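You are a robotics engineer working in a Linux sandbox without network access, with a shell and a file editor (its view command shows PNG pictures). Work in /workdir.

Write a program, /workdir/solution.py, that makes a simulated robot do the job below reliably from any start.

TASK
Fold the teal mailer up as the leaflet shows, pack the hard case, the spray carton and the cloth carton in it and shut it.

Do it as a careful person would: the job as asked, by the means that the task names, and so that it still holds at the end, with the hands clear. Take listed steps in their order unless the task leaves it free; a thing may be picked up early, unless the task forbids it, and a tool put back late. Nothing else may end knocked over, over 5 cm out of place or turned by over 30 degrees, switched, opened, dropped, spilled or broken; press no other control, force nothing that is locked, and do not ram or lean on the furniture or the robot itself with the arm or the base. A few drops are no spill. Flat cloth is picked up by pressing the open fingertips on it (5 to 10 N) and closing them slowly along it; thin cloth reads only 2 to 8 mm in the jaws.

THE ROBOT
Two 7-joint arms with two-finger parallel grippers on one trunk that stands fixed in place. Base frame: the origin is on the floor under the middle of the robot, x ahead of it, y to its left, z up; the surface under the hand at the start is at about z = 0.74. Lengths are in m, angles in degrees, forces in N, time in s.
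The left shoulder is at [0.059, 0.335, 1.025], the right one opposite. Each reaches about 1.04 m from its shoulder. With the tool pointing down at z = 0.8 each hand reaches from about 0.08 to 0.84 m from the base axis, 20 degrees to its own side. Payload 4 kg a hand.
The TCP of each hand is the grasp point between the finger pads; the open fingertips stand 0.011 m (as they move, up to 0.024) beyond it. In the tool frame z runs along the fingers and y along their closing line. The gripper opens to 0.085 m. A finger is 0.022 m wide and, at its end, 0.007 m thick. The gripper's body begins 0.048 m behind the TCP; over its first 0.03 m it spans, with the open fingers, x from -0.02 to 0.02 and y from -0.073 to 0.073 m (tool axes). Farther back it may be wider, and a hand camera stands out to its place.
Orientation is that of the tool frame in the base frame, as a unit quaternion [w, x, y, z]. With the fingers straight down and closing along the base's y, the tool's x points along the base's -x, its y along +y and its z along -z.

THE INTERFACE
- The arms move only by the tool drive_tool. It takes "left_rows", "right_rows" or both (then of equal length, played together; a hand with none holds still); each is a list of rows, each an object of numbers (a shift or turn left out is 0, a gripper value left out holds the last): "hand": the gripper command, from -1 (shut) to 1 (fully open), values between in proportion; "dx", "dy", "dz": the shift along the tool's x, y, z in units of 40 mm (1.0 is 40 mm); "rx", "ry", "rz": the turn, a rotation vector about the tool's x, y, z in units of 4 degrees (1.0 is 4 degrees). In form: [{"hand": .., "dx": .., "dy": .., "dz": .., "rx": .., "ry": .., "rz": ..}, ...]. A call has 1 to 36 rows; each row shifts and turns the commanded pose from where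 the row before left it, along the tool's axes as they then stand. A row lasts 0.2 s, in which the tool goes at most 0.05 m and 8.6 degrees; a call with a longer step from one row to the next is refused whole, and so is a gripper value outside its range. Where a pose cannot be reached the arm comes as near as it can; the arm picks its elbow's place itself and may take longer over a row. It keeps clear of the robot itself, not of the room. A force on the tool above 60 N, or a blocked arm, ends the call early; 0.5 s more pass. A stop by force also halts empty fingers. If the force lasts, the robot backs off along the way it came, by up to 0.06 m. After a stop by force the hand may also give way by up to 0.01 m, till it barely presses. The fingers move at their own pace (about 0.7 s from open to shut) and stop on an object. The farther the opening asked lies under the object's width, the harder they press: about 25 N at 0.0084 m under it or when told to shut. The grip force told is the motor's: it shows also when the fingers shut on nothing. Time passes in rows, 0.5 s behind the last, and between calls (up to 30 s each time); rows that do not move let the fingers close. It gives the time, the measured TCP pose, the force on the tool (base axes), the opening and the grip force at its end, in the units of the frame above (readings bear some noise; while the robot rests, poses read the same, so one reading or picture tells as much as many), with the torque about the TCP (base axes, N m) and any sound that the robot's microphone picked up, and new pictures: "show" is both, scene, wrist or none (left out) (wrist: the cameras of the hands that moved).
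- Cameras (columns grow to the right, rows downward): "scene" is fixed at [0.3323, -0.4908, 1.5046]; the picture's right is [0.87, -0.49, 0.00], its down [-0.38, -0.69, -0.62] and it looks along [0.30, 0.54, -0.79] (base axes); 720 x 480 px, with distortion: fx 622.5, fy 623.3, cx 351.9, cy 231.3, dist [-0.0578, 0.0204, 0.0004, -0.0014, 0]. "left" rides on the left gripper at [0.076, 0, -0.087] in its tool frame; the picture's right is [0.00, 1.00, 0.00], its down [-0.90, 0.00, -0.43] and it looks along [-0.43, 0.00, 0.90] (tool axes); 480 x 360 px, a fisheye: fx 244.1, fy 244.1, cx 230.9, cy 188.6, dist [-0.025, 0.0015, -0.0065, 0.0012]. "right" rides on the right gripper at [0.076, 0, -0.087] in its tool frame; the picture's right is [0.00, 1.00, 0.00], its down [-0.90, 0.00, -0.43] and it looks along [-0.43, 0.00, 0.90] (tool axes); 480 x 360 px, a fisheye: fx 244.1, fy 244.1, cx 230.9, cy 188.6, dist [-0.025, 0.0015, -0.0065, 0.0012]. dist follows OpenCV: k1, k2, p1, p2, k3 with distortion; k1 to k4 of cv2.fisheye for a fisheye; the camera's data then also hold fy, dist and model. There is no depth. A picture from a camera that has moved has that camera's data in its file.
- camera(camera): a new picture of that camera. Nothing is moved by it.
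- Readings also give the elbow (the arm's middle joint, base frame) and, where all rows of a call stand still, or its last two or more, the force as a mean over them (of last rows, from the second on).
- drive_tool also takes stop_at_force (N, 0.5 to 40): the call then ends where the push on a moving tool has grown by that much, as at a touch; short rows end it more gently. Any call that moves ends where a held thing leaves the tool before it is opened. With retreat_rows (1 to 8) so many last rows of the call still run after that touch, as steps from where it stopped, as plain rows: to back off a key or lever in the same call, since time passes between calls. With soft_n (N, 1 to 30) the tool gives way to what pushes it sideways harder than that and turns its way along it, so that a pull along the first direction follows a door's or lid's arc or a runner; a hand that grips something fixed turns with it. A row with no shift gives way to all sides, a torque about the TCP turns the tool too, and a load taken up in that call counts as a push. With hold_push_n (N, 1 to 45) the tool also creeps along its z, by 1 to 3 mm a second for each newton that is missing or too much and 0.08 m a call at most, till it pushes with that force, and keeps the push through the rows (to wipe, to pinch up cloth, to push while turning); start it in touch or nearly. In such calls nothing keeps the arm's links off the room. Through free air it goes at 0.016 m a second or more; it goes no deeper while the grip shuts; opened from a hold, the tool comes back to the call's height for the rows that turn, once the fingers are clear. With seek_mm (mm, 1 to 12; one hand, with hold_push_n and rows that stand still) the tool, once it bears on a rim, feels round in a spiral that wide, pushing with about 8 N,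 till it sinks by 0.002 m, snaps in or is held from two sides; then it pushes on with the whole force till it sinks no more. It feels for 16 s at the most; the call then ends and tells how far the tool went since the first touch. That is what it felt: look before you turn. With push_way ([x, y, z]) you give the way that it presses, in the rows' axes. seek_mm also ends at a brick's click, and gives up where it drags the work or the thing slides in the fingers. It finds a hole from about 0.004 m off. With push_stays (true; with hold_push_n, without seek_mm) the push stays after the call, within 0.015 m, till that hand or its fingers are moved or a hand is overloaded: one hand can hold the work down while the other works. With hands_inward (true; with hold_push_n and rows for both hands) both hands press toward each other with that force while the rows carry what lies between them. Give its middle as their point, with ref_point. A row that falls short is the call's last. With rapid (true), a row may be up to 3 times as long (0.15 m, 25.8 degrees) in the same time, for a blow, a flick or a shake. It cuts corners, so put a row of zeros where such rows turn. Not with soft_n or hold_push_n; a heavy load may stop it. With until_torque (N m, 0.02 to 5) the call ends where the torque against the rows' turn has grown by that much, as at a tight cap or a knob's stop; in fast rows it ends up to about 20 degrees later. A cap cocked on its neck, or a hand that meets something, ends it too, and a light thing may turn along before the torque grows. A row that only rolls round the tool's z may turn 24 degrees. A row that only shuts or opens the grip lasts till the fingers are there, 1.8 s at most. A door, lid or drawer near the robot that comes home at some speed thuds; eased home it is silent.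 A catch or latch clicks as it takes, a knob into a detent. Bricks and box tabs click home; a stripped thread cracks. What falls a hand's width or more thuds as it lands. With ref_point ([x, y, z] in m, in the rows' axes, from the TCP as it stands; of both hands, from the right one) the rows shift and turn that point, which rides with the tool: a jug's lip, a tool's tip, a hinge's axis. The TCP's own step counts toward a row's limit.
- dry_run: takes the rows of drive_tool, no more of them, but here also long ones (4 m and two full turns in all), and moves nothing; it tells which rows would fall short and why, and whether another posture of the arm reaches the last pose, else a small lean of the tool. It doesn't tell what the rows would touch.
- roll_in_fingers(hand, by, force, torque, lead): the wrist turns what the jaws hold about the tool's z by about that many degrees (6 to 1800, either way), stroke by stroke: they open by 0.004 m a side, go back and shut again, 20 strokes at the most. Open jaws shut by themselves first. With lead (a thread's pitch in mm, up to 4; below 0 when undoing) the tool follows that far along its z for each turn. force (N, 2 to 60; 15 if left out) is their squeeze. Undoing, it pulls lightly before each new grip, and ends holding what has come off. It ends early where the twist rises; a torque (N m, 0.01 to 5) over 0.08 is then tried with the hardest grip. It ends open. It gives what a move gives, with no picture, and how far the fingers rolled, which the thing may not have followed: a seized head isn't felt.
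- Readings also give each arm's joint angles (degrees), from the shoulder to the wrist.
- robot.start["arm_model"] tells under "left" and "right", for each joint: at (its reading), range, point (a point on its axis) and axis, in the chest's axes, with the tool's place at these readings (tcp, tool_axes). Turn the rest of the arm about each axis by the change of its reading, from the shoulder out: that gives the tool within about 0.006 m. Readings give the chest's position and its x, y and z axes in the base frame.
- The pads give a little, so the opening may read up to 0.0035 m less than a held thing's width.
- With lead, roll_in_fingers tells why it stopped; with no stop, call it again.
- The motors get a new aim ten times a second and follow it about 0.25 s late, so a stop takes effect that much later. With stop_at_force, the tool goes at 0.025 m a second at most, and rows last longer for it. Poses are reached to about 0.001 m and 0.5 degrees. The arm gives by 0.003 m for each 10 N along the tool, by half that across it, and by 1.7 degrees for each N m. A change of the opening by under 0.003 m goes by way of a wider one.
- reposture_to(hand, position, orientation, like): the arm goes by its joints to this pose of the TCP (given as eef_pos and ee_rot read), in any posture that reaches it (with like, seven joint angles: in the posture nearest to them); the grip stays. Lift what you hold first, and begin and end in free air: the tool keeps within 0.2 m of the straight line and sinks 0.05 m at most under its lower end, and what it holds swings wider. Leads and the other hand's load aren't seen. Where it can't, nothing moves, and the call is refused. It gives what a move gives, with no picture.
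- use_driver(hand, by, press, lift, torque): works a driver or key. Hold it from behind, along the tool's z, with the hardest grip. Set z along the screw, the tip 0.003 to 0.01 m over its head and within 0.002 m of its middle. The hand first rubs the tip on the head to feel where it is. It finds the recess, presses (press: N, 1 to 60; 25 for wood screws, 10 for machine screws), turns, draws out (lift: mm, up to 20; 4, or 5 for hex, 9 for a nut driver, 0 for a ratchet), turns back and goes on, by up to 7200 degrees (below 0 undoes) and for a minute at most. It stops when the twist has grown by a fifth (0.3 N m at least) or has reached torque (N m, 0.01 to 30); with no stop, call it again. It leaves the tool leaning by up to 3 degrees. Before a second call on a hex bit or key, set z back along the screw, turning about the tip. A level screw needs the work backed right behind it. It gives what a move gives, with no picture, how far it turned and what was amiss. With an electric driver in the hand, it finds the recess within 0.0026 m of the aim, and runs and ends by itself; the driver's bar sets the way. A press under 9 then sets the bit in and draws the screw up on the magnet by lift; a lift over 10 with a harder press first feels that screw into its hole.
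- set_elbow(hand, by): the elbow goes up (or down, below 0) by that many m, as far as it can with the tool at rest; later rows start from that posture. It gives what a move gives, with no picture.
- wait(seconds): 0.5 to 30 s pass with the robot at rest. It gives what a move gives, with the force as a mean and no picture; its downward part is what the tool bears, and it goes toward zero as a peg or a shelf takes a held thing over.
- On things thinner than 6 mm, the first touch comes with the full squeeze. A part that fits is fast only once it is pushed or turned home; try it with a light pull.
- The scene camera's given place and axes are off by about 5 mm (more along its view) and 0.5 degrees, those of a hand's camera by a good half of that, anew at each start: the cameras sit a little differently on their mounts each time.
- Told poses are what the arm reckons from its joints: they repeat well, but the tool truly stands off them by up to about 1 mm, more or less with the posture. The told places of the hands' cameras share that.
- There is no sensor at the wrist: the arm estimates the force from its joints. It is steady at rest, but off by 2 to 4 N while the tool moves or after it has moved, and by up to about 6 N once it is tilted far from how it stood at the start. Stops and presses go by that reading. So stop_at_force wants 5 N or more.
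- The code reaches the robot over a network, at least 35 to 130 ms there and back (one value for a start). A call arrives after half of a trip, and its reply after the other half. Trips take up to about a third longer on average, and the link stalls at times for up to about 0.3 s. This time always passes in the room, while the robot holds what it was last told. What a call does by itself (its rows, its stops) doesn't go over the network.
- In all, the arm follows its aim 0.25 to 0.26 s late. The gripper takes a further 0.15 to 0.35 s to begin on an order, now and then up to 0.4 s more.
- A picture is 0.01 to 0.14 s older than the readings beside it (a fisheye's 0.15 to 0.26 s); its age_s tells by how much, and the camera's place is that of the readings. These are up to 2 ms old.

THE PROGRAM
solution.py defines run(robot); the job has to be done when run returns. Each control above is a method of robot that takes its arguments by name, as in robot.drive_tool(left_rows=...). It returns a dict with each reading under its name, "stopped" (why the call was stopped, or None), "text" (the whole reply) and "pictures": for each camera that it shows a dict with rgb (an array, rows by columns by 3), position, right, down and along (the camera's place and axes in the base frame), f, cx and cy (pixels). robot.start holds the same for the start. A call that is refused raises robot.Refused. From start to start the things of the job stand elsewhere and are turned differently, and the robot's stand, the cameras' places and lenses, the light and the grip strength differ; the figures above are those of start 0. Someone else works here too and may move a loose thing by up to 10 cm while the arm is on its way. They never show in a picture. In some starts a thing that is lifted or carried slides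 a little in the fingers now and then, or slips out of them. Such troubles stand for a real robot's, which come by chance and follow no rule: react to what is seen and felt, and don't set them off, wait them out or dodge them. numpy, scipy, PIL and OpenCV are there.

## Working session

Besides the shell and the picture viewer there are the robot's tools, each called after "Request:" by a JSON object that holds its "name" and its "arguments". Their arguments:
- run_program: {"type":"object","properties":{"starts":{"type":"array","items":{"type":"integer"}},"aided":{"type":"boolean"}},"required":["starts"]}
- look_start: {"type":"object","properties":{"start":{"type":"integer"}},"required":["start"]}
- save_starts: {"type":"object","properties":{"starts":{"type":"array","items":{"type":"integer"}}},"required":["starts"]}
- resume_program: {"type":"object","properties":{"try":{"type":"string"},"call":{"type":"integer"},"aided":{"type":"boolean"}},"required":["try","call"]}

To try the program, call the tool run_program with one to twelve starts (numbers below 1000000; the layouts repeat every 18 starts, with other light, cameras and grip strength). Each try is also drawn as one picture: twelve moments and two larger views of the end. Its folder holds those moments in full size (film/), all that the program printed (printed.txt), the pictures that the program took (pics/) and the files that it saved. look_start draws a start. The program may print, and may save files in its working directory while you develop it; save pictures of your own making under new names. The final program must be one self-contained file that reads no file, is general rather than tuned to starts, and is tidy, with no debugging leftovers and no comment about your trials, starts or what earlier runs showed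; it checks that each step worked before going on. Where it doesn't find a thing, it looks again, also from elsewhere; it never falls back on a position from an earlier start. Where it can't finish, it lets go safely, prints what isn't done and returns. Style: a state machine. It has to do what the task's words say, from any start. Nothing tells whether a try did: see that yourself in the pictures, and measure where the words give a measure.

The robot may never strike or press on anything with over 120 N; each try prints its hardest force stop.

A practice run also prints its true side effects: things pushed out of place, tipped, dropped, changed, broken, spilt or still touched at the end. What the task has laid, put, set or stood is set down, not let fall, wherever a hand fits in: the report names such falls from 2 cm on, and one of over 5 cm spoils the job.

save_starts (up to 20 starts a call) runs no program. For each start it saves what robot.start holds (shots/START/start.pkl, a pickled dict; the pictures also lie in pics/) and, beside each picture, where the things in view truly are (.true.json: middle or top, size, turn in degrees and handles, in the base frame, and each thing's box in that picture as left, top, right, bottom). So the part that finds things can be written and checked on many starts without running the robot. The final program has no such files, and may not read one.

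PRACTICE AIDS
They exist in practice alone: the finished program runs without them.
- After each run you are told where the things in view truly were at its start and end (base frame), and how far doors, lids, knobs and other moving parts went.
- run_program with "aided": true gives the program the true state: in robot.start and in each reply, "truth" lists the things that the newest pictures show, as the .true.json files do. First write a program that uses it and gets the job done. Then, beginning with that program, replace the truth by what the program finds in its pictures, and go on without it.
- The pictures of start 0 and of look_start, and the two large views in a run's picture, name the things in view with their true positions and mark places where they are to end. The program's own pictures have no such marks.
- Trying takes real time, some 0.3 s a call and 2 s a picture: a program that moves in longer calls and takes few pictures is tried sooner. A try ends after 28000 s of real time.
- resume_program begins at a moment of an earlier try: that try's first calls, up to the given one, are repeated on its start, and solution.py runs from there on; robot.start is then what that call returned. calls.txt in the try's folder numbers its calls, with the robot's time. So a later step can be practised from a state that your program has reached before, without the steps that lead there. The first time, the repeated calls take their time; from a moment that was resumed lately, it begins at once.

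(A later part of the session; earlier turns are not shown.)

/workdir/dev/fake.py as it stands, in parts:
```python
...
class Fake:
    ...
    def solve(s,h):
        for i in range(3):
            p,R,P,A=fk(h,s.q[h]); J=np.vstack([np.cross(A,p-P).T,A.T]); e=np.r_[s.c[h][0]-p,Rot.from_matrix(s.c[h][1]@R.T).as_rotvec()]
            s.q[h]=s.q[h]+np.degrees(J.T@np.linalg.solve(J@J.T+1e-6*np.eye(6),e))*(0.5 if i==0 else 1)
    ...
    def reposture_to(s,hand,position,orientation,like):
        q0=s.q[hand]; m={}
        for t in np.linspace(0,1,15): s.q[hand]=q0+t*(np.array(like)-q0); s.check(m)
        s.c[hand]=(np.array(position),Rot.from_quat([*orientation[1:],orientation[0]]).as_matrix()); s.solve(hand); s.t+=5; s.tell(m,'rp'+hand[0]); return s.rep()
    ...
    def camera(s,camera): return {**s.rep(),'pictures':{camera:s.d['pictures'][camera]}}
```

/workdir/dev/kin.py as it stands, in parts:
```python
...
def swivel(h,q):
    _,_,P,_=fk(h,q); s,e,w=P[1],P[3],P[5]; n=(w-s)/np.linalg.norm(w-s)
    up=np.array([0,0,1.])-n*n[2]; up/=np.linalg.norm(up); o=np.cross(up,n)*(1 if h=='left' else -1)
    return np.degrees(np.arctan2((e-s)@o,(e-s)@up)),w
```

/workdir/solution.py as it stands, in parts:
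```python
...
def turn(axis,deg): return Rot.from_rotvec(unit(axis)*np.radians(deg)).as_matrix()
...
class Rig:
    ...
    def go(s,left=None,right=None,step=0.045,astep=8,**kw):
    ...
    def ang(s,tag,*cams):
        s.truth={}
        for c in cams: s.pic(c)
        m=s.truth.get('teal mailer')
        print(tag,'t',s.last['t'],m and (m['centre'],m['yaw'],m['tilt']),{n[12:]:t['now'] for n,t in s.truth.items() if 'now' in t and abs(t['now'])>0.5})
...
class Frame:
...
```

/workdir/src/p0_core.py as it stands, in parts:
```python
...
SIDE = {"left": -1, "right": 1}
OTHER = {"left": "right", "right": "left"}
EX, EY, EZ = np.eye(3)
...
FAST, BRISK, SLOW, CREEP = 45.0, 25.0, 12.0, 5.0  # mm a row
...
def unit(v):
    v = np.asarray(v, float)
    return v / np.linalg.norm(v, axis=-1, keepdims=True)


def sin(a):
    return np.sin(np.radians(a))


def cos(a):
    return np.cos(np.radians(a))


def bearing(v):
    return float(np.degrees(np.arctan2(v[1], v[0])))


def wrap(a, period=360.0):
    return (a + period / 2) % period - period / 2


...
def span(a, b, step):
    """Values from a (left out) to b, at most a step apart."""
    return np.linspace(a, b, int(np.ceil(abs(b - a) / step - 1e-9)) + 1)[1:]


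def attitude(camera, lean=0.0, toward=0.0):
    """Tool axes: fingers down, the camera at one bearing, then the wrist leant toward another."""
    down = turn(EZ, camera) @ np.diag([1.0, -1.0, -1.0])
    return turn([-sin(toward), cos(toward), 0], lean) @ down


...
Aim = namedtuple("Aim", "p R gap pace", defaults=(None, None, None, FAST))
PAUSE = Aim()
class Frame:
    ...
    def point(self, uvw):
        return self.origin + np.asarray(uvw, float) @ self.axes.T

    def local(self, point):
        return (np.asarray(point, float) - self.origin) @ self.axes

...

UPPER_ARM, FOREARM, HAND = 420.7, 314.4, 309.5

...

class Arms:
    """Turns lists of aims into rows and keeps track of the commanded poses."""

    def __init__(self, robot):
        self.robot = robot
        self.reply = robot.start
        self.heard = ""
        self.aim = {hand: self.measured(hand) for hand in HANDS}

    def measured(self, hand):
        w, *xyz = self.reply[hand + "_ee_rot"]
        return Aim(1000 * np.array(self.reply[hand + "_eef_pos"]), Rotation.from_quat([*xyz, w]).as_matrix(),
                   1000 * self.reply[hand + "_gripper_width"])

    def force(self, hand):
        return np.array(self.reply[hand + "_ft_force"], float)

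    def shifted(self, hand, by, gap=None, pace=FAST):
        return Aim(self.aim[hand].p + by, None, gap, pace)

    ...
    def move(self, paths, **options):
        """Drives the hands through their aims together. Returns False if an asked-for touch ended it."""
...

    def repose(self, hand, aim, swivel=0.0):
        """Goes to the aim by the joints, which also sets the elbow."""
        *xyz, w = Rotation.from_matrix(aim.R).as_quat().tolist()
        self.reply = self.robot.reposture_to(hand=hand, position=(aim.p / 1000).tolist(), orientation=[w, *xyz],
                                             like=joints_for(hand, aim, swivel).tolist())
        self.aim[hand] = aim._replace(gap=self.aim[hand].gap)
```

```bash
cd /workdir && cat > src/p3_job.py <<'E'


# ---------------------------------------------------------------- the job

TIP_CORNERS = np.array([(x, s * y, z) for x in (-11, 11) for s in (-1, 1) for y, z in ((7, 0), (13, -6))], float)
OVERHANG = 36.0


def on_face(frame, spot, outward, R, pace=SLOW):
    """The aim at which the shut fingers' foremost corner touches a face at that spot."""
    corners = TIP_CORNERS @ R.T
    return frame.aim(np.asarray(spot) - corners[np.argmin(corners @ outward)], R, pace=pace)


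def wall_face(end, angle, u, r):
    """A spot on the outside of the front (end -1) or back (end 1) wall, and the outward direction there."""
    outward = np.array([0, end * sin(angle), -cos(angle)])
    return np.array([u, end * (56.5 + r * cos(angle)), 1.5 + r * sin(angle)]) + 1.5 * outward, outward


class Job:
    def __init__(self, robot):
        self.robot = robot
        self.arms = Arms(robot)

    def frame(self, hand="right"):
        """The mailer's frame, mirrored so that u points to that hand's side."""
        return Frame(*self.pose, SIDE[hand])

    def unfurl(self):
        self.arms.move({h: [Aim(gap=0.0)] for h in HANDS})
        for hand in HANDS:
            self.arms.repose(hand, Frame(450, 20, -90, SIDE[hand]).aim((200, 0, 250), attitude(135)))

    def slide(self, route):
        """Cages the flat blank by two opposite inside corners and takes it through these poses."""
        middle = (self.pose[2] + route[-1][2]) / 2
        pair = max((1, -1), key=lambda s: abs(sin(middle + 23 * s)))
        seat, carry = {}, {}
        for su in (1, -1):
            sign = np.array([su, su * pair, 0])
            hand = "left" if sin(middle + bearing(sign * [158, 69, 0])) > 0 else "right"
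            R = attitude(90 * round((45 * SIDE[hand] - middle) / 90))
            corner = sign * ([151, 59, 0] + np.abs(R @ [11, 8.5, 0]))
            here, there = self.frame(), Frame(*route[-1])
            beside = corner + 12 * sign
            seat[hand] = [here.aim(beside + 120 * EZ, R), here.aim(beside + 15 * EZ, R), here.aim(beside, R, pace=CREEP),
                          PAUSE, here.aim(corner, R, pace=CREEP)]
            carry[hand] = [Frame(*pose).aim(corner, R, pace=SLOW) for pose in route]
            carry[hand] += [PAUSE, PAUSE, there.aim(beside, R, pace=CREEP), there.aim(beside + 150 * EZ, R)]
        self.arms.move(seat)
        self.note("seated")  #D
        self.arms.move(carry)

    def align(self):
        self.look()
        goal = np.array([self.edge + 119 - OVERHANG, self.middle, self.pose[2] + wrap(-90 - self.pose[2])])
        n = max(2, int(abs(goal[2] - self.pose[2]) / 5) + 2)
        self.slide(np.linspace(self.pose, goal, n)[1:])
        self.look()

    def raise_back(self):
        arms, left, right = self.arms, self.frame("left"), self.frame("right")
        hold, lift = attitude(180, 25), attitude(180, 45)
        arms.move({"left": [left.aim((40, -116, 120), hold, at=(-11, 0)), left.aim((40, -116, 12), hold, at=(-11, 0)),
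                            left.aim((40, -116, -3.5), hold, pace=2, at=(-11, 0))],
                   "right": [right.aim((135, 255, 150), lift), right.aim((115, 255, 22), lift)]})
        self.note("tipped", "right")  #D
        arms.go("right", right.aim((67, 255, 22), lift, pace=SLOW))
        arms.go("left", left.aim((40, -116, 8), hold, pace=2, at=(-11, 0)), left.aim((40, -100, 45), hold, at=(-11, 0)),
                left.aim((45, -10, 45), hold, at=(-11, 0)), left.aim((45, -10, 22), hold, at=(-11, 0)),
                left.aim((45, -10, -10), hold, pace=CREEP, at=(-11, 0)))
        self.note("held", "right")  #D

        def under(angle):
            return right.aim(wall_face(1, angle, 67, 203)[0] + [0, 13, -18 - 15 * cos(angle)], lift, pace=BRISK)
        arms.go("right", *map(under, span(15, 90, 6)))
        self.note("back held", "left")  #D
        arms.go("right", *map(under, span(90, 30, 6)))
        arms.go("right", arms.shifted("right", right.axes @ [110, 0, 0]))
        self.note("back free", "left")  #D

    def raise_front(self):
        arms, right = self.arms, self.frame("right")

        def under(angle, depth=12.0, below=0.0, pace=SLOW):
            R = attitude(180, 90 - max(50, angle), -90)
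            spot = wall_face(-1, angle, 55, 62.5)[0] + R @ [0, -below, depth]
            return right.aim(spot, R, 30.0, pace, at=(0, -15))
        arms.go("right", right.aim((180, -120, 120), attitude(180, 20, -45), 30.0), under(0, -80, 30, FAST),
                under(0, -15, 6, BRISK), under(0, 12, 6), *map(under, span(0, 88, 5)))
        self.note("front held", "right")  #D
        arms.go("right", *map(under, span(88, 38, 8)), under(38, -60, 0, BRISK), right.aim((150, -120, 150), attitude(180, 20)))
        arms.go("left", arms.shifted("left", 40 * EZ, pace=SLOW), self.frame("left").aim((200, -10, 100), attitude(180, 28), 80.0))
        self.look()

    def set_walls(self):
        arms, left, right = self.arms, self.frame("left"), self.frame("right")
        hold, push = attitude(180, 28), attitude(180, 15)
        arms.go("left", left.aim((208, 0, 12), hold, 80.0, at=(-11, 0)), left.aim((208, 0, -12), hold, 80.0, CREEP, at=(-11, 0)))

        def at_rim(end, angle, u, r, pace):
            return right.aim(wall_face(end, angle, u, r)[0] + [0, 13 * end, -17], push, pace=pace)

        def at_face(end, angle, u, r, pace=SLOW):
            return on_face(right, *wall_face(end, angle, u, r), push, pace)
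        start = at_rim(1, 33, -40, 229, BRISK)
        arms.go("right", right.aim((150, 0, 250), push), start._replace(p=start.p + 130 * EZ, pace=FAST), start,
                *[at_rim(1, a, -40, 229, BRISK) for a in span(33, 90, 6)],
                *[at_face(1, a, -40, 212, BRISK) for a in span(90, 122, 6)])
        self.note("back 122", "left")  #D
        arms.go("right", at_face(1, 128, -40, 50, BRISK))
        self.note("back 128", "left")  #D
        for a in (140, 150, 160, 166):
            arms.go("right", at_face(1, a, -40, 50, 3))
            self.note("back %d" % a, "left")  #D
        arms.go("right", *[at_face(1, a, -40, 50) for a in span(166, 130, 12)], at_face(1, 122, -40, 212, BRISK),
                *[at_face(1, a, -40, 212, BRISK) for a in span(122, 74, 6)], right.aim((0, 120, 270), push),
                right.aim((0, -135, 270), push), at_rim(-1, 25, 0, 75, FAST))
        self.note("back free", "left", "scene")  #D
        arms.go("right", *[at_rim(-1, a, 0, 62.5, SLOW) for a in span(25, 90, 10)], *[at_face(-1, a, 0, 50) for a in span(90, 128, 10)])
        self.note("front 128", "left")  #D
        arms.go("right", *[at_face(-1, a, 0, 50) for a in span(128, 90, 10)], *[at_rim(-1, a, 0, 62.5, SLOW) for a in span(90, 45, 10)],
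                right.aim((150, -120, 150), push))
        arms.go("left", arms.shifted("left", 30 * EZ, pace=SLOW), arms.shifted("left", 120 * EZ))
        self.look()
E
sed -i 's/at_rim(-1, 25, 0, 75/at_rim(-1, 25, -30, 75/; s/at_rim(-1, a, 0, 62.5/at_rim(-1, a, -30, 62.5/g; s/at_face(-1, a, 0, 50)/at_face(-1, a, -30, 50)/g' src/p3_job.py
cat > dev/harness.py <<'E'


import pickle
SHORT = lambda n: ''.join(w[0] for w in n[12:].split()).upper()
class Dev(Job):
    truth = {}
    def peek(s, *cams):
        T = {}
        for c in cams:
            r = s.robot.camera(camera=c)
            for t in r.get('truth') or []: T[t['name']] = t
        s.truth.update(T); return T
    def show(s, T):
        m = T.get('teal mailer')
        return (' M %s %g %g ' % ([round(1000 * v) for v in m['centre']], m['yaw'], m['tilt']) if m else ' ') + ' '.join('%s%.0f' % (SHORT(n), t['now']) for n, t in sorted(T.items()) if abs(t.get('now', 0)) > 1)
    def note(s, tag, *cams):
        if getattr(s.robot, 'cloud', 0) is None: return
        a = s.arms; A = turn(EZ, -90); o = '%s t%.0f' % (tag, a.reply['t'])
        for h in HANDS:
            e = (a.measured(h).p - a.aim[h].p) @ A
            if np.linalg.norm(e) > 1.2 or abs(a.measured(h).gap - a.aim[h].gap) > 0.7: o += ' %s e%s F%s g%.1f' % (h[0].upper(), e.round(0).astype(int).tolist(), (a.force(h) @ A).round(0).astype(int).tolist(), a.measured(h).gap)
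        snd = [l[:60] for l in a.heard.split('\n') if 'sound' in l or 'heard' in l or 'click' in l or 'thud' in l]; 
        print((o + s.show(s.peek(*cams))).replace(', ', ','), snd[getattr(s, 'ns', 0):] or ''); s.ns = len(snd)
    def look(s, *a, **k):
        if getattr(s.robot, 'cloud', 0) is None: return
        T = s.peek('left', 'right')
        if 'teal mailer' not in T: T.update(s.peek('scene'))
        m = T['teal mailer']; c = np.array(m['centre']); u = turn(EZ, m['yaw'])[:, 0]
        sc = sum((np.array(t['pivot']) - c) @ u * (('right' in n) - ('left' in n)) for n, t in T.items() if 'moves' in t)
        s.pose = np.array([1000 * c[0], 1000 * c[1], wrap(m['yaw'] + (180 if sc < 0 else 0))])
        s.folds = {n[12:]: t['now'] for n, t in s.truth.items() if 'now' in t}
        print('look t%.0f' % s.arms.reply['t'] + s.show(T).replace(', ', ','))
def run(robot):
    j = Dev(robot); j.edge, j.middle = ROOM
    if getattr(robot, 'cloud', 0) is None: j.pose = np.array(robot.pose, float)
    for st in STEPS:
        try: eval('j.' + st + ('' if '(' in st else '()'))
        except Setback as e: print('SETBACK', st, e); j.note('setback', 'scene'); break
E
cat > build.py <<'E'
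"""build.py E Y steps...  -> aided dev solution.py"""
import sys,glob
src=''.join(open(f).read() for f in sorted(glob.glob('/workdir/src/p*.py')))
open('/workdir/solution.py','w').write(src+open('/workdir/dev/harness.py').read()+'ROOM=(%s,%s)\nSTEPS=%r\n'%(sys.argv[1],sys.argv[2],sys.argv[3:]))
E
cat > dev/dry.py <<'E'
import sys; sys.path[:0]=['/workdir','/workdir/dev']
import solution as S, fake
for E,Y,st in ((250,20,1),(400,20,6),(350,120,9))[:int(sys.argv[1])]:
    print('== E',E,Y); S.ROOM=(E,Y); r=fake.Fake(st,480+Y,quiet=len(sys.argv)>2); r.pose=(E+83,Y,-90); S.run(r); print('t',round(r.t))
E
python3 build.py 400 20 unfurl align raise_back raise_front set_walls && python3 dev/dry.py 2
```

```text
== E 250 20
  1 t  0.8 unfurl           L217  lr   l sw  9 j7 164 r sw 33 j7 143 
  2 t  5.8 unfurl           L219  rpl  l sw  0 j7  29 r sw 33 j7 143 
  3 t 10.8 unfurl           L219  rpr  l sw  0 j7  29 r sw  0 j7  24 
  4 t 14.8 slide            L237  lr   l sw  2 j7  41 r sw  4 j7  52 {'lj4': 0}
  5 t 17.6 slide            L239  lr   l sw  0 j7  54 r sw  4 j7  58 {'lj4': 0}
  6 t 21.6 raise_back       L251  lr   l sw 51 j7  99 r sw 27 j7 115 {'lj4': -5}
  7 t 23.0 raise_back       L255  r    l sw 51 j7  99 r sw 28 j7 112 {'lj4': -5}
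  8 t 27.2 raise_back       L256  l    l sw 38 j7 132 r sw 28 j7 112 {'lj4': -5}
  9 t 30.4 raise_back       L263  r    l sw 38 j7 132 r sw 22 j7 112 
 10 t 33.0 raise_back       L265  r    l sw 38 j7 132 r sw 26 j7 109 
 11 t 34.2 raise_back       L266  r    l sw 38 j7 132 r sw 25 j7 115 
 12 t 42.0 raise_front      L276  r    l sw 38 j7 132 r sw-34 j7  84 {'rj4': -9, 'rmast': -41, 'hh': 1}
 13 t 42.8 raise_front      L276  r    l sw 38 j7 132 r sw-34 j7  86 {'hh': 2}
 14 t 46.6 raise_front      L279  r    l sw 38 j7 132 r sw -4 j7  94 {'rj4': 0, 'rmast': -24, 'hh': 1}
 15 t 48.8 raise_front      L280  l    l sw  2 j7 141 r sw -4 j7  94 {'lj4': 6, 'rj4': 2}
 16 t 50.8 set_walls        L286  l    l sw 17 j7 179 r sw -4 j7  94 {'lj4': 6, 'rj4': 2, 'wall': -29, 'lj7': -5}
 17 t 58.2 set_walls        L294  r    l sw 17 j7 179 r sw 19 j7  20 {'lj7': -5, 'rj4': 10, 'wall': -29}
 18 t 60.2 set_walls        L298  r    l sw 17 j7 179 r sw 22 j7  22 {'lj7': -5, 'wall': -29}
 19 t 61.8 set_walls        L301  r    l sw 17 j7 179 r sw 21 j7  21 {'lj7': -5, 'wall': -29}
 20 t 63.0 set_walls        L301  r    l sw 17 j7 179 r sw 20 j7  20 {'lj7': -5, 'wall': -29}
 21 t 64.2 set_walls        L301  r    l sw 17 j7 179 r sw 20 j7  19 {'lj7': -5, 'wall': -29}
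 22 t 65.2 set_walls        L301  r    l sw 17 j7 179 r sw 20 j7  19 {'lj7': -5, 'wall': -29}
 23 t 72.6 set_walls        L303  r    l sw 17 j7 179 r sw  9 j7 -10 {'lj7': -5, 'wall': -29}
 24 t 75.8 set_walls        L307  r    l sw 17 j7 179 r sw 21 j7   4 {'lj7': -5, 'wall': -29}
 25 t 79.6 set_walls        L309  r    l sw 17 j7 179 r sw 20 j7  35 {'lj7': -5, 'rj4': 6, 'wall': -29}
 26 t 81.2 set_walls        L311  l    l sw  1 j7 137 r sw 20 j7  35 {'lj7': 2, 'rj4': 6, 'wall': -14, 'lj4': 6}
t 81
== E 400 20
  1 t  0.8 unfurl           L217  lr   l sw 20 j7 158 r sw 26 j7 143 
  2 t  5.8 unfurl           L219  rpl  l sw  0 j7  29 r sw 26 j7 143 
  3 t 10.8 unfurl           L219  rpr  l sw  0 j7  29 r sw  0 j7  24 
  4 t 14.8 slide            L237  lr   l sw  4 j7  59 r sw  6 j7  62 
  5 t 17.6 slide            L239  lr   l sw  4 j7  64 r sw  6 j7  66 
  6 t 21.6 raise_back       L251  lr   l sw 22 j7  91 r sw 28 j7 100 
  7 t 23.0 raise_back       L255  r    l sw 22 j7  91 r sw 28 j7  97 
  8 t 27.2 raise_back       L256  l    l sw 18 j7  92 r sw 28 j7  97 
  9 t 30.4 raise_back       L263  r    l sw 18 j7  92 r sw 25 j7  98 
 10 t 33.0 raise_back       L265  r    l sw 18 j7  92 r sw 28 j7  95 
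 11 t 34.2 raise_back       L266  r    l sw 18 j7  92 r sw 28 j7 101 
 12 t 42.0 raise_front      L276  r    l sw 18 j7  92 r sw-10 j7  59 {'rmast': -55, 'hh': 1, 'rj4': -1}
 13 t 42.8 raise_front      L276  r    l sw 18 j7  92 r sw -8 j7  62 {'hh': 2}
 14 t 46.6 raise_front      L279  r    l sw 18 j7  92 r sw -1 j7  99 {'rj4': 8, 'rmast': -27, 'hh': 1}
 15 t 48.8 raise_front      L280  l    l sw 17 j7 107 r sw -1 j7  99 {'wall': -5}
 16 t 50.8 set_walls        L286  l    l sw 21 j7 112 r sw -1 j7  99 {'wall': -30}
 17 t 58.2 set_walls        L294  r    l sw 21 j7 112 r sw-26 j74399 {'rj4': -902, 'rmast': -36, 'wall': -30, 'rj6': -887, 'rj2': -712, 'rj7': -4430, 'rj1': -871, 'rj5': -5328}
 18 t 60.2 set_walls        L298  r    l sw 21 j7 112 r sw-28 j74411 {'rj5': -5181, 'wall': -30}
 19 t 61.8 set_walls        L301  r    l sw 21 j7 112 r sw-27 j74411 {'rj5': -5172, 'wall': -30}
 20 t 63.0 set_walls        L301  r    l sw 21 j7 112 r sw-27 j74412 {'rj5': -5172, 'wall': -30}
 21 t 64.2 set_walls        L301  r    l sw 21 j7 112 r sw-27 j74413 {'rj5': -5171, 'wall': -30}
 22 t 65.2 set_walls        L301  r    l sw 21 j7 112 r sw-26 j74413 {'rj5': -5170, 'wall': -30}
 23 t 72.6 set_walls        L303  r    l sw 21 j7 112 r sw-17 j74420 {'rj5': -5198, 'wall': -30}
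 24 t 75.8 set_walls        L307  r    l sw 21 j7 112 r sw-23 j74413 {'rj5': -5172, 'wall': -30}
 25 t 79.6 set_walls        L309  r    l sw 21 j7 112 r sw-13 j74422 {'rj5': -5189, 'wall': -30}
 26 t 81.2 set_walls        L311  l    l sw 16 j7 105 r sw-13 j74422 {'rj5': -5189, 'wall': -27}
t 81
```

```bash
cd /workdir && python3 - <<'E'
s=open('src/p0_core.py').read()
a=s.index('UPPER_ARM, FOREARM, HAND ='); b=s.index('class Arms:')
s=s[:a]+'''LIMBS = (420.7, 314.4, 309.5)
JOINT_LIMITS = np.array([175, 126, 175, 145, 175, 117, 175])


def shoulder(hand):
    return np.array([60.0, -330.0 * SIDE[hand], 1025.0])


def skeleton(hand, joints):
    """Shoulder, elbow, wrist and TCP, the tool's axes and the joints' axes. Rolls count anticlockwise."""
    points, axes, link = [shoulder(hand)], [], np.eye(3)
    for i, (s, c) in enumerate(zip(sin(joints), cos(joints))):
        axes.append(link[:, 2 - i % 2])
        link = link @ ([[c, 0, s], [0, 1, 0], [-s, 0, c]] if i % 2 else [[c, -s, 0], [s, c, 0], [0, 0, 1]])
        if i % 2:
            points.append(points[-1] + LIMBS[i // 2] * link[:, 2])
    return np.array(points), link * [-1, -1, 1], np.array(axes)


def joints_for(hand, aim, swivel):
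    """Joint angles that reach the aim, with the elbow swung from upright by swivel."""
    reach = aim.p - LIMBS[2] * aim.R[:, 2] - shoulder(hand)
    length, along = np.linalg.norm(reach), unit(reach)
    c = np.clip((LIMBS[0] ** 2 + length ** 2 - LIMBS[1] ** 2) / (2 * LIMBS[0] * length), -1, 0.999)
    upper = along * c + np.sqrt(1 - c * c) * turn(along, swivel) @ unit(EZ - along * along[2])
    angles, link = [], np.eye(3)
    for limb in (upper, unit(reach - LIMBS[0] * upper), aim.R[:, 2]):
        limb = link.T @ limb
        angles += [bearing(limb), np.degrees(np.arccos(np.clip(limb[2], -1, 1)))]
        link = link @ turn(EZ, angles[-2]) @ turn(EY, angles[-1])
    return np.array(angles + [bearing(-link.T @ aim.R[:, 0])])


def awkwardness(hand, joints, aims):
    """Follows the aims as the arm would; high near joint limits or with the elbow low or far to a side."""
    worst = 0.0
    for aim in aims:
        for _ in range(30):
            points, R, axes = skeleton(hand, joints)
            x, y, z = points[1] * [1, -SIDE[hand], 1]
            worst = max(worst, 10 * np.maximum(np.abs(joints) - JOINT_LIMITS + 15, 0)[[0, 2, 4, 5, 6]].sum()
                        + max(0, y - (350 if hand == "left" else 450), 150 - y) + max(0, -x) + 0.1 * (1450 - z))
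            error = np.r_[(aim.p - points[3]) / 1000, Rotation.from_matrix(aim.R @ R.T).as_rotvec()]
            size = max(np.linalg.norm(error[:3]) / 0.04, np.linalg.norm(error[3:]) / 0.2)
            if size < 0.3:
                break
            jacobian = np.c_[np.cross(axes, points[3] - points[[0, 0, 1, 1, 2, 2, 2]]) / 1000, axes].T
            step = jacobian.T @ np.linalg.solve(jacobian @ jacobian.T + 1e-4 * np.eye(6), error / max(1, size))
            joints = joints + np.degrees(step)
    return worst


'''+s[b:]
a=s.index('    def repose(')
s=s[:a]+'''    def repose(self, hand, aim, *later):
        """Goes to the aim by the joints, in the posture that suits the later aims best."""
        joints = min((joints_for(hand, aim, swivel) for swivel in range(-48, 49, 8)),
                     key=lambda start: awkwardness(hand, start, (aim, *later)))
        *xyz, w = Rotation.from_matrix(aim.R).as_quat().tolist()
        side = SIDE[hand]
        self.reply = self.robot.reposture_to(hand=hand, position=(aim.p / 1000).tolist(), orientation=[w, *xyz],
                                             like=(joints * [side, 1, -side, 1, -side, 1, -side]).tolist())
        self.aim[hand] = aim._replace(gap=self.aim[hand].gap)
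'''
open('src/p0_core.py','w').write(s)

s=open('src/p3_job.py').read()
s=s[:s.index('    def raise_back(self):')]+'''    def press(self, hand, u, v, lean, gap=0.0):
        """Aims that pin the card at (u, v), counted toward that hand's side, to the table."""
        frame, R = self.frame(hand), attitude(0, lean)
        return [frame.aim((u, v, w), R, gap, pace, at=(11, 0)) for w, pace in ((70, FAST), (12, BRISK), (-11, CREEP))]

    def lift_off(self, hand, by=80.0):
        return [self.arms.shifted(hand, 20 * EZ, pace=SLOW), self.arms.shifted(hand, by * EZ)]

    def raise_back(self):
        """Tips the blank over the table's edge to get under the lid, then folds the back wall far over."""
        arms, left, right = self.arms, self.frame("left"), self.frame("right")
        lift, push = attitude(180, 45), attitude(180, 20)
        tip = [left.aim((-25, -116, w), attitude(0), pace=pace) for w, pace in ((120, FAST), (10, BRISK), (-3.5, 2))]
        on_floor, on_side = self.press("left", 55, -15, 25), self.press("left", 205, 0, 10, 80.0)

        def under(angle):
            return right.aim(wall_face(1, angle, 67, 203)[0] + [0, 13, -18 - 15 * cos(angle)], lift, pace=BRISK)

        def over(angle, pace=SLOW):
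            return on_face(right, *wall_face(1, angle, -40, 50), push, pace)
        beside = [right.aim((135, 255, 120), lift), right.aim((115, 255, 22), lift)]
        leaning = [on_face(right, *wall_face(1, angle, 67, 195), lift, BRISK) for angle in span(84, 124, 7)]
        arms.repose("left", tip[0], *on_floor, *on_side)
        arms.repose("right", beside[0], under(45), under(90), over(130), over(160))
        arms.move({"left": tip[1:], "right": beside[1:]})
        self.note("tipped", "right")  #D
        arms.go("right", right.aim((67, 255, 22), lift, pace=SLOW))
        arms.go("left", tip[1]._replace(pace=3), *on_floor)
        self.note("held", "right")  #D
        arms.go("right", *map(under, span(15, 80, 7)), PAUSE, *map(under, span(80, 35, 7)))
        self.note("back free", "left")  #D
        arms.go("left", *self.lift_off("left"), *on_side)
        arms.go("right", *map(under, span(35, 84, 7)), *leaning)
        self.note("back 124", "left")  #D
        arms.go("right", over(128, BRISK))
        self.note("back 128", "left")  #D
        for a in (140, 150, 160, 166):
            arms.go("right", over(a, 3))
            self.note("back %d" % a, "left")  #D
        arms.go("right", *map(over, span(166, 130, 12)), *leaning[::-1], under(80), under(70))
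        arms.move({"left": self.lift_off("left"), "right": [arms.shifted("right", right.axes @ [130, 0, 0])]})
        self.look()

    def raise_front(self):
        """Lifts the overhanging front wall upright with the right hand, which then keeps hold of it."""
        arms, right = self.arms, self.frame("right")

        def under(angle, depth=12.0, below=0.0):
            R = attitude(180, 90 - max(53, angle), -90)
            return right.aim(wall_face(-1, angle, 55, 62.5)[0] + R @ [0, -below, depth], R, 30.0, SLOW, at=(0, -15))
        start = under(0, 12, 5)
        beside = start._replace(p=start.p + right.axes @ [0, -12, 0], pace=BRISK)
        grasp = right.aim((55, -56.5, 38), attitude(180, 18), 30.0, SLOW, at=(0, -13.5))
        path = [right.aim((55, -135, 70), attitude(180, 15, -90), 30.0), beside._replace(p=beside.p + 35 * EZ),
                beside, start, *map(under, span(0, 90, 6)), grasp]
        arms.go("right", right.aim((190, -20, 170), attitude(180, 15)))
        arms.repose("right", right.aim((90, -110, 150), attitude(180)), *path)
        arms.move({"left": self.press("left", 60, -15, 25), "right": path[:2]})
        arms.go("right", path[2], PAUSE, *path[3:])
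        self.note("front held", "right")  #D
        arms.go("right", right.aim((55, -56.5, 38), attitude(180, 18), 0.0, 3), PAUSE, PAUSE)
        self.note("pinched", "right")  #D
        arms.go("left", *self.lift_off("left", 100), self.frame("left").aim((200, 0, 130), attitude(0, 25)))
        self.look()

    def carry(self, hand, goal):
        """Takes the mailer, pinched by its front wall, to another place on the table."""
        here, there, aim = self.frame(), Frame(*goal), self.arms.aim[hand]
        end = Aim(there.point(here.local(aim.p)), there.axes @ here.axes.T @ aim.R, pace=SLOW)
        self.arms.go(hand, self.arms.shifted(hand, 15 * EZ, pace=SLOW), end._replace(p=end.p + 15 * EZ, pace=BRISK), end)
        self.pose = np.array(goal, float)

    def to_work(self):
        self.carry("right", (510, self.middle - 20, -90))
        self.arms.go("right", self.arms.shifted("right", -6 * EZ, pace=CREEP))
        self.note("down", "left")  #D
        self.look()

    def fold_ear(self, hand, end, first, last):
        frame = self.frame(hand)

        def behind(angle, r=32.0, w=35.0, pace=SLOW):
            outward = np.array([sin(angle), end * cos(angle), 0])
            spot = np.array([100 + r * cos(angle), end * (56.5 - r * sin(angle)), w]) + 1.5 * outward
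            toward = -end * (angle if angle < 0 else 0.3 * angle) * (1 if end > 0 else 0.5)
            return on_face(frame, spot, outward, attitude(toward, 40 if end > 0 else 30, toward), pace)
        self.arms.go(hand, behind(first, 100, 90, FAST), behind(first, pace=BRISK), *map(behind, span(first, last, 18)))
        self.note("ear held", hand)  #D
        self.arms.go(hand, *map(behind, span(last, 60, 18)), behind(60, 40, 90, BRISK), frame.aim((200, 0, 100), attitude(0, 30)))
        self.note("ear free", hand)  #D

    def fold_ears(self, hand):
        frame = self.frame(hand)
        self.arms.repose(hand, frame.aim((200, 0, 100), attitude(0, 30)), frame.aim((130, 100, 35), attitude(55, 40, 55)),
                         frame.aim((75, 30, 35), attitude(-45, 40, -45)))
        self.fold_ear(hand, 1, -60, 150)
        self.fold_ear(hand, -1, -20, 150)

    def roll_side(self, hand):
        arms, frame, holder = self.arms, self.frame(hand), OTHER[hand]

        def chain(angle, r):
            outward = np.array([sin(angle), 0, -cos(angle)])
            return np.array([103.2 + r * cos(angle), 0, 1.5 + r * sin(angle)]) + 1.5 * outward

        def under(angle, depth=12.0, below=0.0, pace=SLOW):
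            R = attitude(90, 90 - np.clip(angle, 55, 80))
            return frame.aim(chain(angle, 130) + R @ [0, below, depth], R, 30.0, pace, at=(0, 15))

        def tilted(lean):
            return turn(EY, lean) @ attitude(90, 30, -90)

        def at_rim(angle, off=0.0):
            return frame.aim(chain(angle, 130) + tilted(20) @ [0, off, 16], tilted(20), 60.0, BRISK, at=(0, -43))

        def over(angle):
            spot = [103.2 - 52 * sin(angle), 0, 64.5 + 52 * cos(angle) + 1.5 * sin(angle)]
            return frame.aim(spot, tilted(20), 60.0, SLOW, at=(-11, -30 - 9 * cos(angle)))

        def astride(gap, w, lean):
            return frame.aim([104.7 - gap * cos(lean), 0, w], tilted(lean), gap, CREEP, at=(-11, -gap / 2))
        start = under(7)
        beside = start._replace(p=start.p + frame.axes @ [18, 0, 0], pace=BRISK)
        arms.repose(hand, beside._replace(p=beside.p + frame.axes @ [-20, 0, 110]), beside, under(90), at_rim(45), over(90), astride(10, 30, 0))
        arms.go(hand, beside._replace(p=beside.p + 40 * EZ), beside)
        down = arms.aim[holder]
        arms.go(holder, arms.shifted(holder, 28 * EZ, pace=CREEP))
        self.note("lifted", hand)  #D
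        arms.go(hand, start)
        arms.move({hand: [under(9)], holder: [down._replace(pace=CREEP)]})
        self.note("under", hand)  #D
        arms.go(hand, *map(under, span(9, 92, 5)))
        self.note("side up", hand)  #D
        arms.go(hand, *[under(a, pace=BRISK) for a in span(92, 35, 10)], under(35, -25, 0, BRISK))
        self.note("side free", hand)  #D
        first = at_rim(33, 5)
        arms.go(hand, first._replace(p=first.p + 40 * EZ), first, *map(at_rim, span(33, 80, 7)), over(0))
        self.note("side 90", hand)  #D
        arms.go(hand, *map(over, span(0, 90, 12)))
        self.note("over", hand, "scene")  #D
        for gap, w, lean in ((52, 55, 15), (46, 42, 8), (38, 36, 4), (30, 32, 0), (22, 28, 0), (15, 26, 0), (8, 26, 0)):
            arms.go(hand, astride(gap, w, lean), PAUSE)
            self.note("astride %d" % gap, hand)  #D
        arms.go(hand, Aim(gap=30.0), arms.shifted(hand, 70 * EZ, pace=SLOW))
        self.note("side done", hand, "scene")  #D
'''
open('src/p3_job.py','w').write(s)
E
python3 build.py 400 0 unfurl align raise_back raise_front to_work 'fold_ears("left")' 'roll_side("left")' && sed -i 's/((250,20,1),(400,20,6),(350,120,9))/((250,0,1),(400,0,6),(350,100,9))/; s/480+Y/500+Y/' dev/dry.py && time python3 dev/dry.py 3 q
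```

```text
== E 250 0
  4 t 14.8 slide            L272  lr   l sw  3 j7  36 r sw  4 j7  55 {'lj4': 2}
  5 t 17.6 slide            L274  lr   l sw  1 j7  49 r sw  4 j7  61 {'lj4': 2}
 12 t 44.0 raise_back       L314  l    l sw  7 j7 -58 r sw  3 j7 128 {'lj4': 8}
 13 t 48.8 raise_back       L315  r    l sw  7 j7 -58 r sw  3 j7 145 {'lj4': 8, 'rj4': 4}
 14 t 51.0 raise_back       L317  r    l sw  7 j7 -58 r sw -3 j7  93 {'lj4': 8, 'rj4': 7}
 15 t 52.6 raise_back       L320  r    l sw  7 j7 -58 r sw -2 j7  93 {'lj4': 8}
 16 t 53.8 raise_back       L320  r    l sw  7 j7 -58 r sw -1 j7  95 {'lj4': 8}
 17 t 55.0 raise_back       L320  r    l sw  7 j7 -58 r sw  0 j7  96 {'lj4': 8}
 18 t 56.0 raise_back       L320  r    l sw  7 j7 -58 r sw  0 j7  97 {'lj4': 8}
 19 t 60.8 raise_back       L322  r    l sw  7 j7 -58 r sw  4 j7 126 {'lj4': 8, 'rj4': 4}
 20 t 62.4 raise_back       L323  lr   l sw -4 j7 -72 r sw  1 j7 135 {'lj4': 8}
 23 t 71.8 raise_front      L340  lr   l sw  9 j7   0 r sw  5 j7 -87 {'lj4': 9, 'rj4': 7}
 24 t 76.8 raise_front      L341  r    l sw  9 j7   0 r sw 18 j7  16 {'lj4': 9, 'rj4': 6, 'hh': 20}
 25 t 78.8 raise_front      L343  r    l sw  9 j7   0 r sw 17 j7  15 {'lj4': 9, 'rj4': 9}
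 26 t 81.0 raise_front      L345  l    l sw 67 j7  23 r sw 17 j7  15 {'lj4': 10, 'rj4': 9, 'wall': -192}
 27 t 84.0 carry            L352  r    l sw 67 j7  23 r sw 34 j7  36 {'rj4': 9, 'wall': -192}
 28 t 85.0 to_work          L357  r    l sw 67 j7  23 r sw 33 j7  35 {'wall': -192}
 29 t 90.0 fold_ears        L376  rpl  l sw 16 j7 -75 r sw 33 j7  35 {'wall': -192}
 30 t 97.2 fold_ear         L369  l    l sw-137 j7-118 r sw 33 j7  35 {'lj4': -129, 'wall': 14, 'lj6': -15}
 31 t100.4 fold_ear         L371  l    l sw-147 j7 -83 r sw 33 j7  35 {'lj4': -129}
 32 t105.6 fold_ear         L369  l    l sw-148 j7 -78 r sw 33 j7  35 {'lj4': -132}
 33 t108.8 fold_ear         L371  l    l sw-146 j7 -83 r sw 33 j7  35 {'lj4': -111}
 34 t113.8 roll_side        L406  rpl  l sw-30 j7  53 r sw 33 j7  35 {'lj4': -107, 'lj6': -5}
 41 t131.0 roll_side        L419  l    l sw-22 j7  80 r sw 33 j7  35 {'lj4': 8}
t 143
== E 400 0
 24 t 76.8 raise_front      L341  r    l sw 21 j7 -96 r sw 49 j7  13 {'hh': 20}
 26 t 81.0 raise_front      L345  l    l sw 17 j7 -84 r sw 48 j7  10 {'wall': 12}
 27 t 82.8 carry            L352  r    l sw 17 j7 -84 r sw 51 j7  17 {'wall': 12}
 28 t 83.8 to_work          L357  r    l sw 17 j7 -84 r sw 50 j7  16 {'wall': 12}
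 29 t 88.8 fold_ears        L376  rpl  l sw 16 j7 -75 r sw 50 j7  16 {'wall': 12}
 30 t 96.0 fold_ear         L369  l    l sw-137 j7-118 r sw 50 j7  16 {'lj4': -129, 'wall': 14, 'lj6': -15}
 31 t 99.2 fold_ear         L371  l    l sw-147 j7 -83 r sw 50 j7  16 {'lj4': -129}
 32 t104.4 fold_ear         L369  l    l sw-148 j7 -78 r sw 50 j7  16 {'lj4': -132}
 33 t107.6 fold_ear         L371  l    l sw-146 j7 -83 r sw 50 j7  16 {'lj4': -111}
 34 t112.6 roll_side        L406  rpl  l sw-30 j7  53 r sw 50 j7  16 {'lj4': -107, 'lj6': -5}
 41 t129.8 roll_side        L419  l    l sw-22 j7  80 r sw 50 j7  16 {'lj4': 8}
t 142
== E 350 100
 24 t 76.8 raise_front      L341  r    l sw 16 j7 -59 r sw 48 j7  -4 {'hh': 20}
 30 t 96.4 fold_ear         L369  l    l sw179 j7-171 r sw 53 j7   7 {'lj6': -11, 'hh': 1, 'lj4': -132}
 31 t 99.6 fold_ear         L371  l    l sw-176 j7-142 r sw 53 j7   7 {'lj4': -130}
 32 t104.8 fold_ear         L369  l    l sw177 j7-124 r sw 53 j7   7 {'lj4': -130}
 33 t108.0 fold_ear         L371  l    l sw-173 j7-140 r sw 53 j7   7 {'lj4': -111}
 34 t113.0 roll_side        L406  rpl  l sw-23 j7  56 r sw 53 j7   7 {'lj4': -103, 'lj6': 5}
t 142
real	0m4.690s
user	0m4.572s
sys	0m0.158s
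```

```bash
cd /workdir && python3 - <<'E'
s=open('src/p3_job.py').read()
s=s.replace('''            toward = -end * (angle if angle < 0 else 0.3 * angle) * (1 if end > 0 else 0.5)
''','''            toward = np.interp(angle, [-40, 0, 150], [25, 0, -45] if end > 0 else [0, 0, 20])
''')
s=s.replace('''        self.arms.go(hand, behind(first, 100, 90, FAST), behind(first, pace=BRISK), *map''','''        above = behind(first, 40, 78, FAST)
        self.arms.go(hand, above._replace(p=above.p + frame.axes @ [70, 0, 0]), above, behind(first), *map''')
s=s.replace('attitude(55, 40, 55)','attitude(25, 40, 25)')
s=s.replace('''self.frame("left").aim((200, 0, 130), attitude(0, 25)))''','''Frame(480, self.middle, -90, -1).aim((220, 0, 150), attitude(0, 15)))''')
open('src/p3_job.py','w').write(s)
E
python3 build.py 400 0 unfurl align raise_back raise_front to_work 'fold_ears("left")' 'roll_side("left")' && python3 dev/dry.py 3 q | grep -v "{'[lr]j4': [0-9]*\(, '[lr]j4': [0-9]*\)\?}"; python3 build.py 400 0 unfurl align raise_back
```

```text
== E 250 0
 24 t 76.8 raise_front      L341  r    l sw  9 j7   0 r sw 18 j7  16 {'lj4': 9, 'rj4': 6, 'hh': 20}
 26 t 81.4 raise_front      L345  l    l sw 64 j7  35 r sw 17 j7  15 {'lj4': 10, 'rj4': 9, 'wall': -133}
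 27 t 84.4 carry            L352  r    l sw 64 j7  35 r sw 34 j7  36 {'rj4': 9, 'wall': -133}
 28 t 85.4 to_work          L357  r    l sw 64 j7  35 r sw 33 j7  35 {'wall': -133}
 29 t 90.4 fold_ears        L377  rpl  l sw -7 j7 -52 r sw 33 j7  35 {'wall': -133}
t 142
== E 400 0
 24 t 76.8 raise_front      L341  r    l sw 21 j7 -96 r sw 49 j7  13 {'hh': 20}
t 141
== E 350 100
 24 t 76.8 raise_front      L341  r    l sw 16 j7 -59 r sw 48 j7  -4 {'hh': 20}
t 141
```

Request:
{"name": "run_program", "arguments": {"starts": [6], "aided": true}}

```text
start 6: the program ran to its end; ended at 82 s after 34 calls; force stops 0; side effects: none; picture: runs/017_start6/film.png
truly, at the start (base frame, m): teal mailer middle [0.55, -0.012, 0.741], turned -74.0 degrees; hard case middle [0.498, 0.383, 0.757], turned 43.0 degrees; teal mailer inside top [0.554, -0.01, 0.743], turned -74.0 degrees; spray carton middle [0.504, -0.275, 0.751], turned 76.0 degrees; cloth carton middle [0.727, -0.183, 0.749], turned -158.0 degrees; teal mailer left inner wall middle [0.492, 0.184, 0.741], turned to 0.0 degrees (shut 90.0, open 0.0); teal mailer left wall top middle [0.502, 0.151, 0.741], turned to 0.0 degrees (shut 90.0, open 0.0); teal mailer left back ear middle [0.598, 0.133, 0.741], turned to 0.0 degrees (shut 90.0, open 0.0); teal mailer left outer wall middle [0.512, 0.118, 0.741], turned to -0.0 degrees (shut 90.0, open 0.0); teal mailer left lid wing middle [0.685, 0.148, 0.741], turned to 0.0 degrees (shut 90.0, open 0.0); teal mailer right front ear middle [0.502, -0.156, 0.741], turned to -0.0 degrees (shut 90.0, open 0.0); teal mailer right wall top middle [0.598, -0.175, 0.741], turned to 0.0 degrees (shut 90.0, open 0.0); teal mailer right outer wall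 middle [0.588, -0.141, 0.741], turned to -0.0 degrees (shut 90.0, open 0.0); teal mailer right inner wall middle [0.608, -0.207, 0.741], turned to 0.0 degrees (shut 90.0, open 0.0); teal mailer front wall middle [0.466, -0.036, 0.741], turned to 0.0 degrees (shut 90.0, open 0.0); teal mailer left front ear middle [0.431, 0.084, 0.741], turned to -0.0 degrees (shut 90.0, open 0.0)
truly, at the end (base frame, m): teal mailer middle [0.491, 0.008, 0.742], turned -85.0 degrees; hard case middle [0.498, 0.383, 0.757], turned 43.0 degrees; teal mailer inside top [0.495, 0.009, 0.743], turned -85.0 degrees; spray carton middle [0.467, -0.282, 0.751], turned 122.0 degrees; cloth carton middle [0.727, -0.183, 0.749], turned -158.0 degrees; teal mailer left inner wall middle [0.473, 0.212, 0.742], turned to 0.3 degrees (shut 90.0, open 0.0); teal mailer left wall top middle [0.476, 0.178, 0.742], turned to -0.4 degrees (shut 90.0, open 0.0); teal mailer left outer wall middle [0.479, 0.143, 0.742], turned to 0.0 degrees (shut 90.0, open 0.0); teal mailer left back ear middle [0.566, 0.14, 0.742], turned to 0.1 degrees (shut 90.0, open 0.0); teal mailer left front ear middle [0.394, 0.125, 0.742], turned to 0.1 degrees (shut 90.0, open 0.0); teal mailer left lid wing middle [0.655, 0.138, 0.742], turned to 0.1 degrees (shut 90.0, open 0.0); teal mailer right back ear middle [0.588, -0.109, 0.742], turned to 0.0 degrees (shut 90.0, open 0.0); teal mailer back wall middle [0.579, 0.016, 0.742], turned to -0.1 degrees (shut 90.0, open 0.0); teal mailer right lid wing middle [0.675, -0.091, 0.742], turned to 0.1 degrees (shut 90.0, open 0.0); teal mailer front wall middle [0.403, 0.001, 0.742], turned to 0.1 degrees (shut 90.0, open 0.0); teal mailer right inner wall middle [0.509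, -0.195, 0.742], turned to -0.0 degrees (shut 90.0, open 0.0)
truly, parts that move: teal mailer left inner wall turns from 90 (shut) to 0 (open) degrees: 0 at the start, -0.1 to 0.5 on the way, 0.3 at the end; teal mailer left wall top turns from 90 (shut) to 0 (open) degrees: 0 at the start, -0.5 to 0 on the way, -0.4 at the end; teal mailer left back ear turns from 90 (shut) to 0 (open) degrees: 0 at the start, 0 to 0.1 on the way, 0.1 at the end; teal mailer left outer wall turns from 90 (shut) to 0 (open) degrees: -0 at the start, -0 to 0.1 on the way, 0 at the end; teal mailer left lid wing turns from 90 (shut) to 0 (open) degrees: 0 at the start, 0 to 0.1 on the way, 0.1 at the end; teal mailer right front ear turns from 90 (shut) to 0 (open) degrees: -0 at the start, -0 to 0.5 on the way, 0.5 at the end; teal mailer right wall top turns from 90 (shut) to 0 (open) degrees: 0 at the start, 0 to 0 on the way, -0 at the end; teal mailer right outer wall turns from 90 (shut) to 0 (open) degrees: -0 at the start, -0 to 0.2 on the way, 0.2 at the end
look t16 M [550,-12,741] -74 0 
seated t20  
look t25 M [487,-1,742] -90 0 
tipped t46 L e[0,0,2] F[0,-1,3] g0.0 M [486,-1,754] -90 7 FW-3 
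held t52 L e[0,0,14] F[-5,-5,27] g0.0 M [491,8,741] -85 0  
back free t56 L e[0,0,14] F[-6,-5,26] g0.0 M [491,8,741] -85 0  
back 124 t66 L e[1,0,11] F[-1,-6,22] g84.0 M [491,8,742] -85 0  
back 128 t69 L e[1,0,11] F[1,-5,20] g83.6 M [491,8,742] -85 0  
back 140 t71 L e[1,0,11] F[1,-5,20] g83.6 M [491,8,742] -85 0  
back 150 t72 L e[1,0,11] F[1,-5,20] g83.6 M [491,8,742] -85 0  
back 160 t74 L e[1,0,11] F[1,-5,20] g83.6 R e[1,1,0] F[-3,0,2] g0.0 M [491,8,742] -85 0  
back 166 t75 L e[1,0,11] F[1,-5,20] g83.6 M [491,8,742] -85 0  
SETBACK raise_back a move was stopped: stopped in row 4 (left hand): the held thing left the tool; the commanded pose is now the measured one
setback t81 M [491,8,742] -85 0
```

View /workdir/runs/017_start6/film.png

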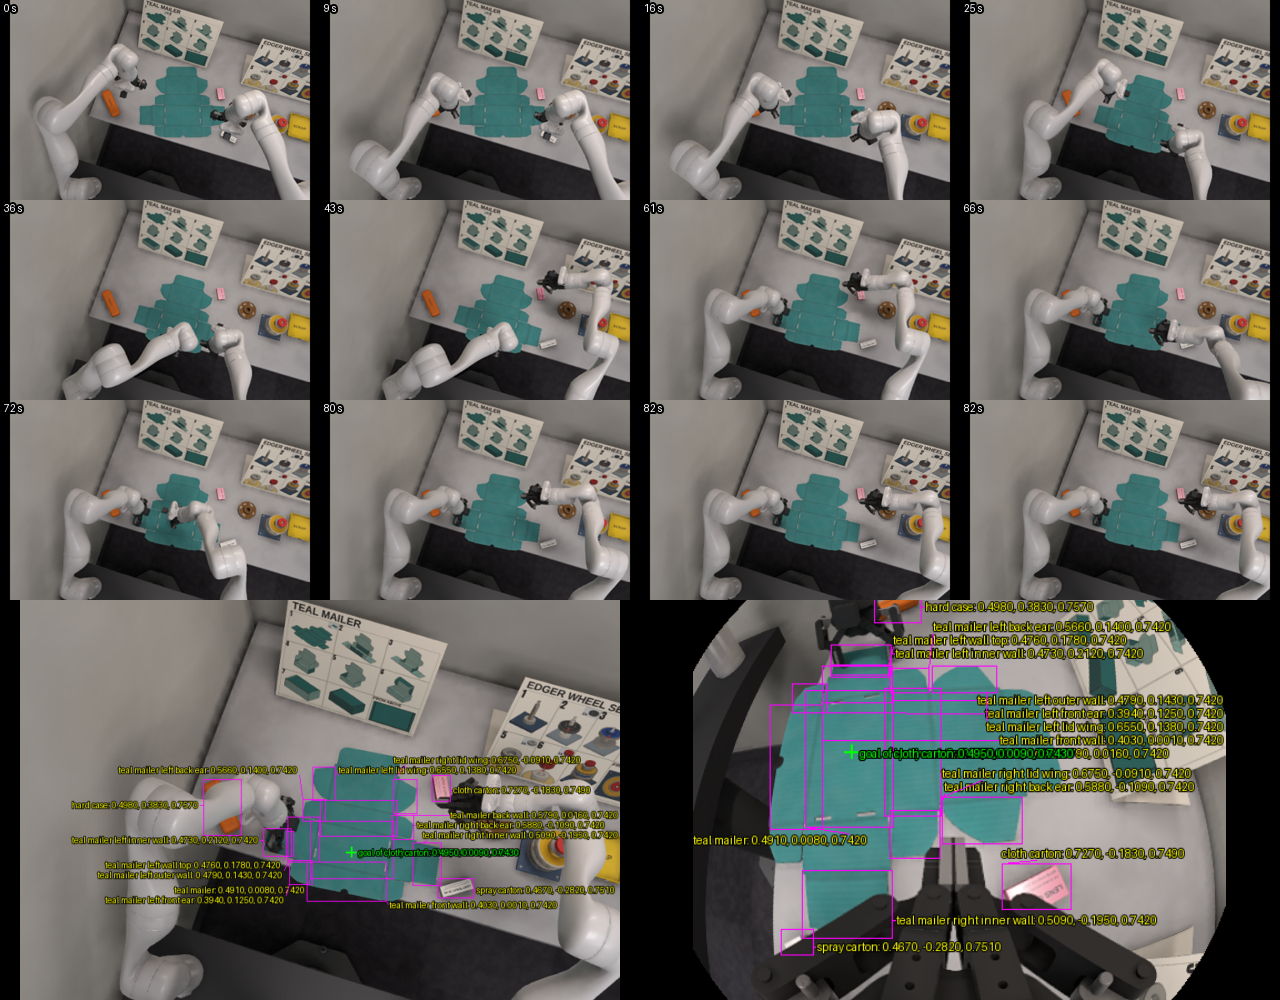

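```bash
cd /workdir; cut -c1-110 runs/017_start6/calls.txt | head -20; ls runs/017_start6/pics | grep png
```

```text
1 1.6 s drive_tool
2 8.9 s reposture_to
3 15.7 s reposture_to
4 15.8 s camera
5 15.9 s camera
6 19.7 s drive_tool
7 24.8 s drive_tool
8 24.9 s camera
9 25.0 s camera
10 36.1 s reposture_to
11 43.2 s reposture_to
12 46.2 s drive_tool
13 46.3 s camera
14 47.8 s drive_tool
15 51.8 s drive_tool
16 51.9 s camera
17 56.3 s drive_tool
18 56.4 s camera
19 60.7 s drive_tool
20 66.3 s drive_tool
000_left.png
000_right.png
000_scene.png
006_left.png
007_right.png
011_left.png
012_right.png
018_right.png
022_right.png
024_left.png
029_left.png
031_left.png
033_left.png
036_left.png
038_left.png
040_left.png
044_scene.png
```

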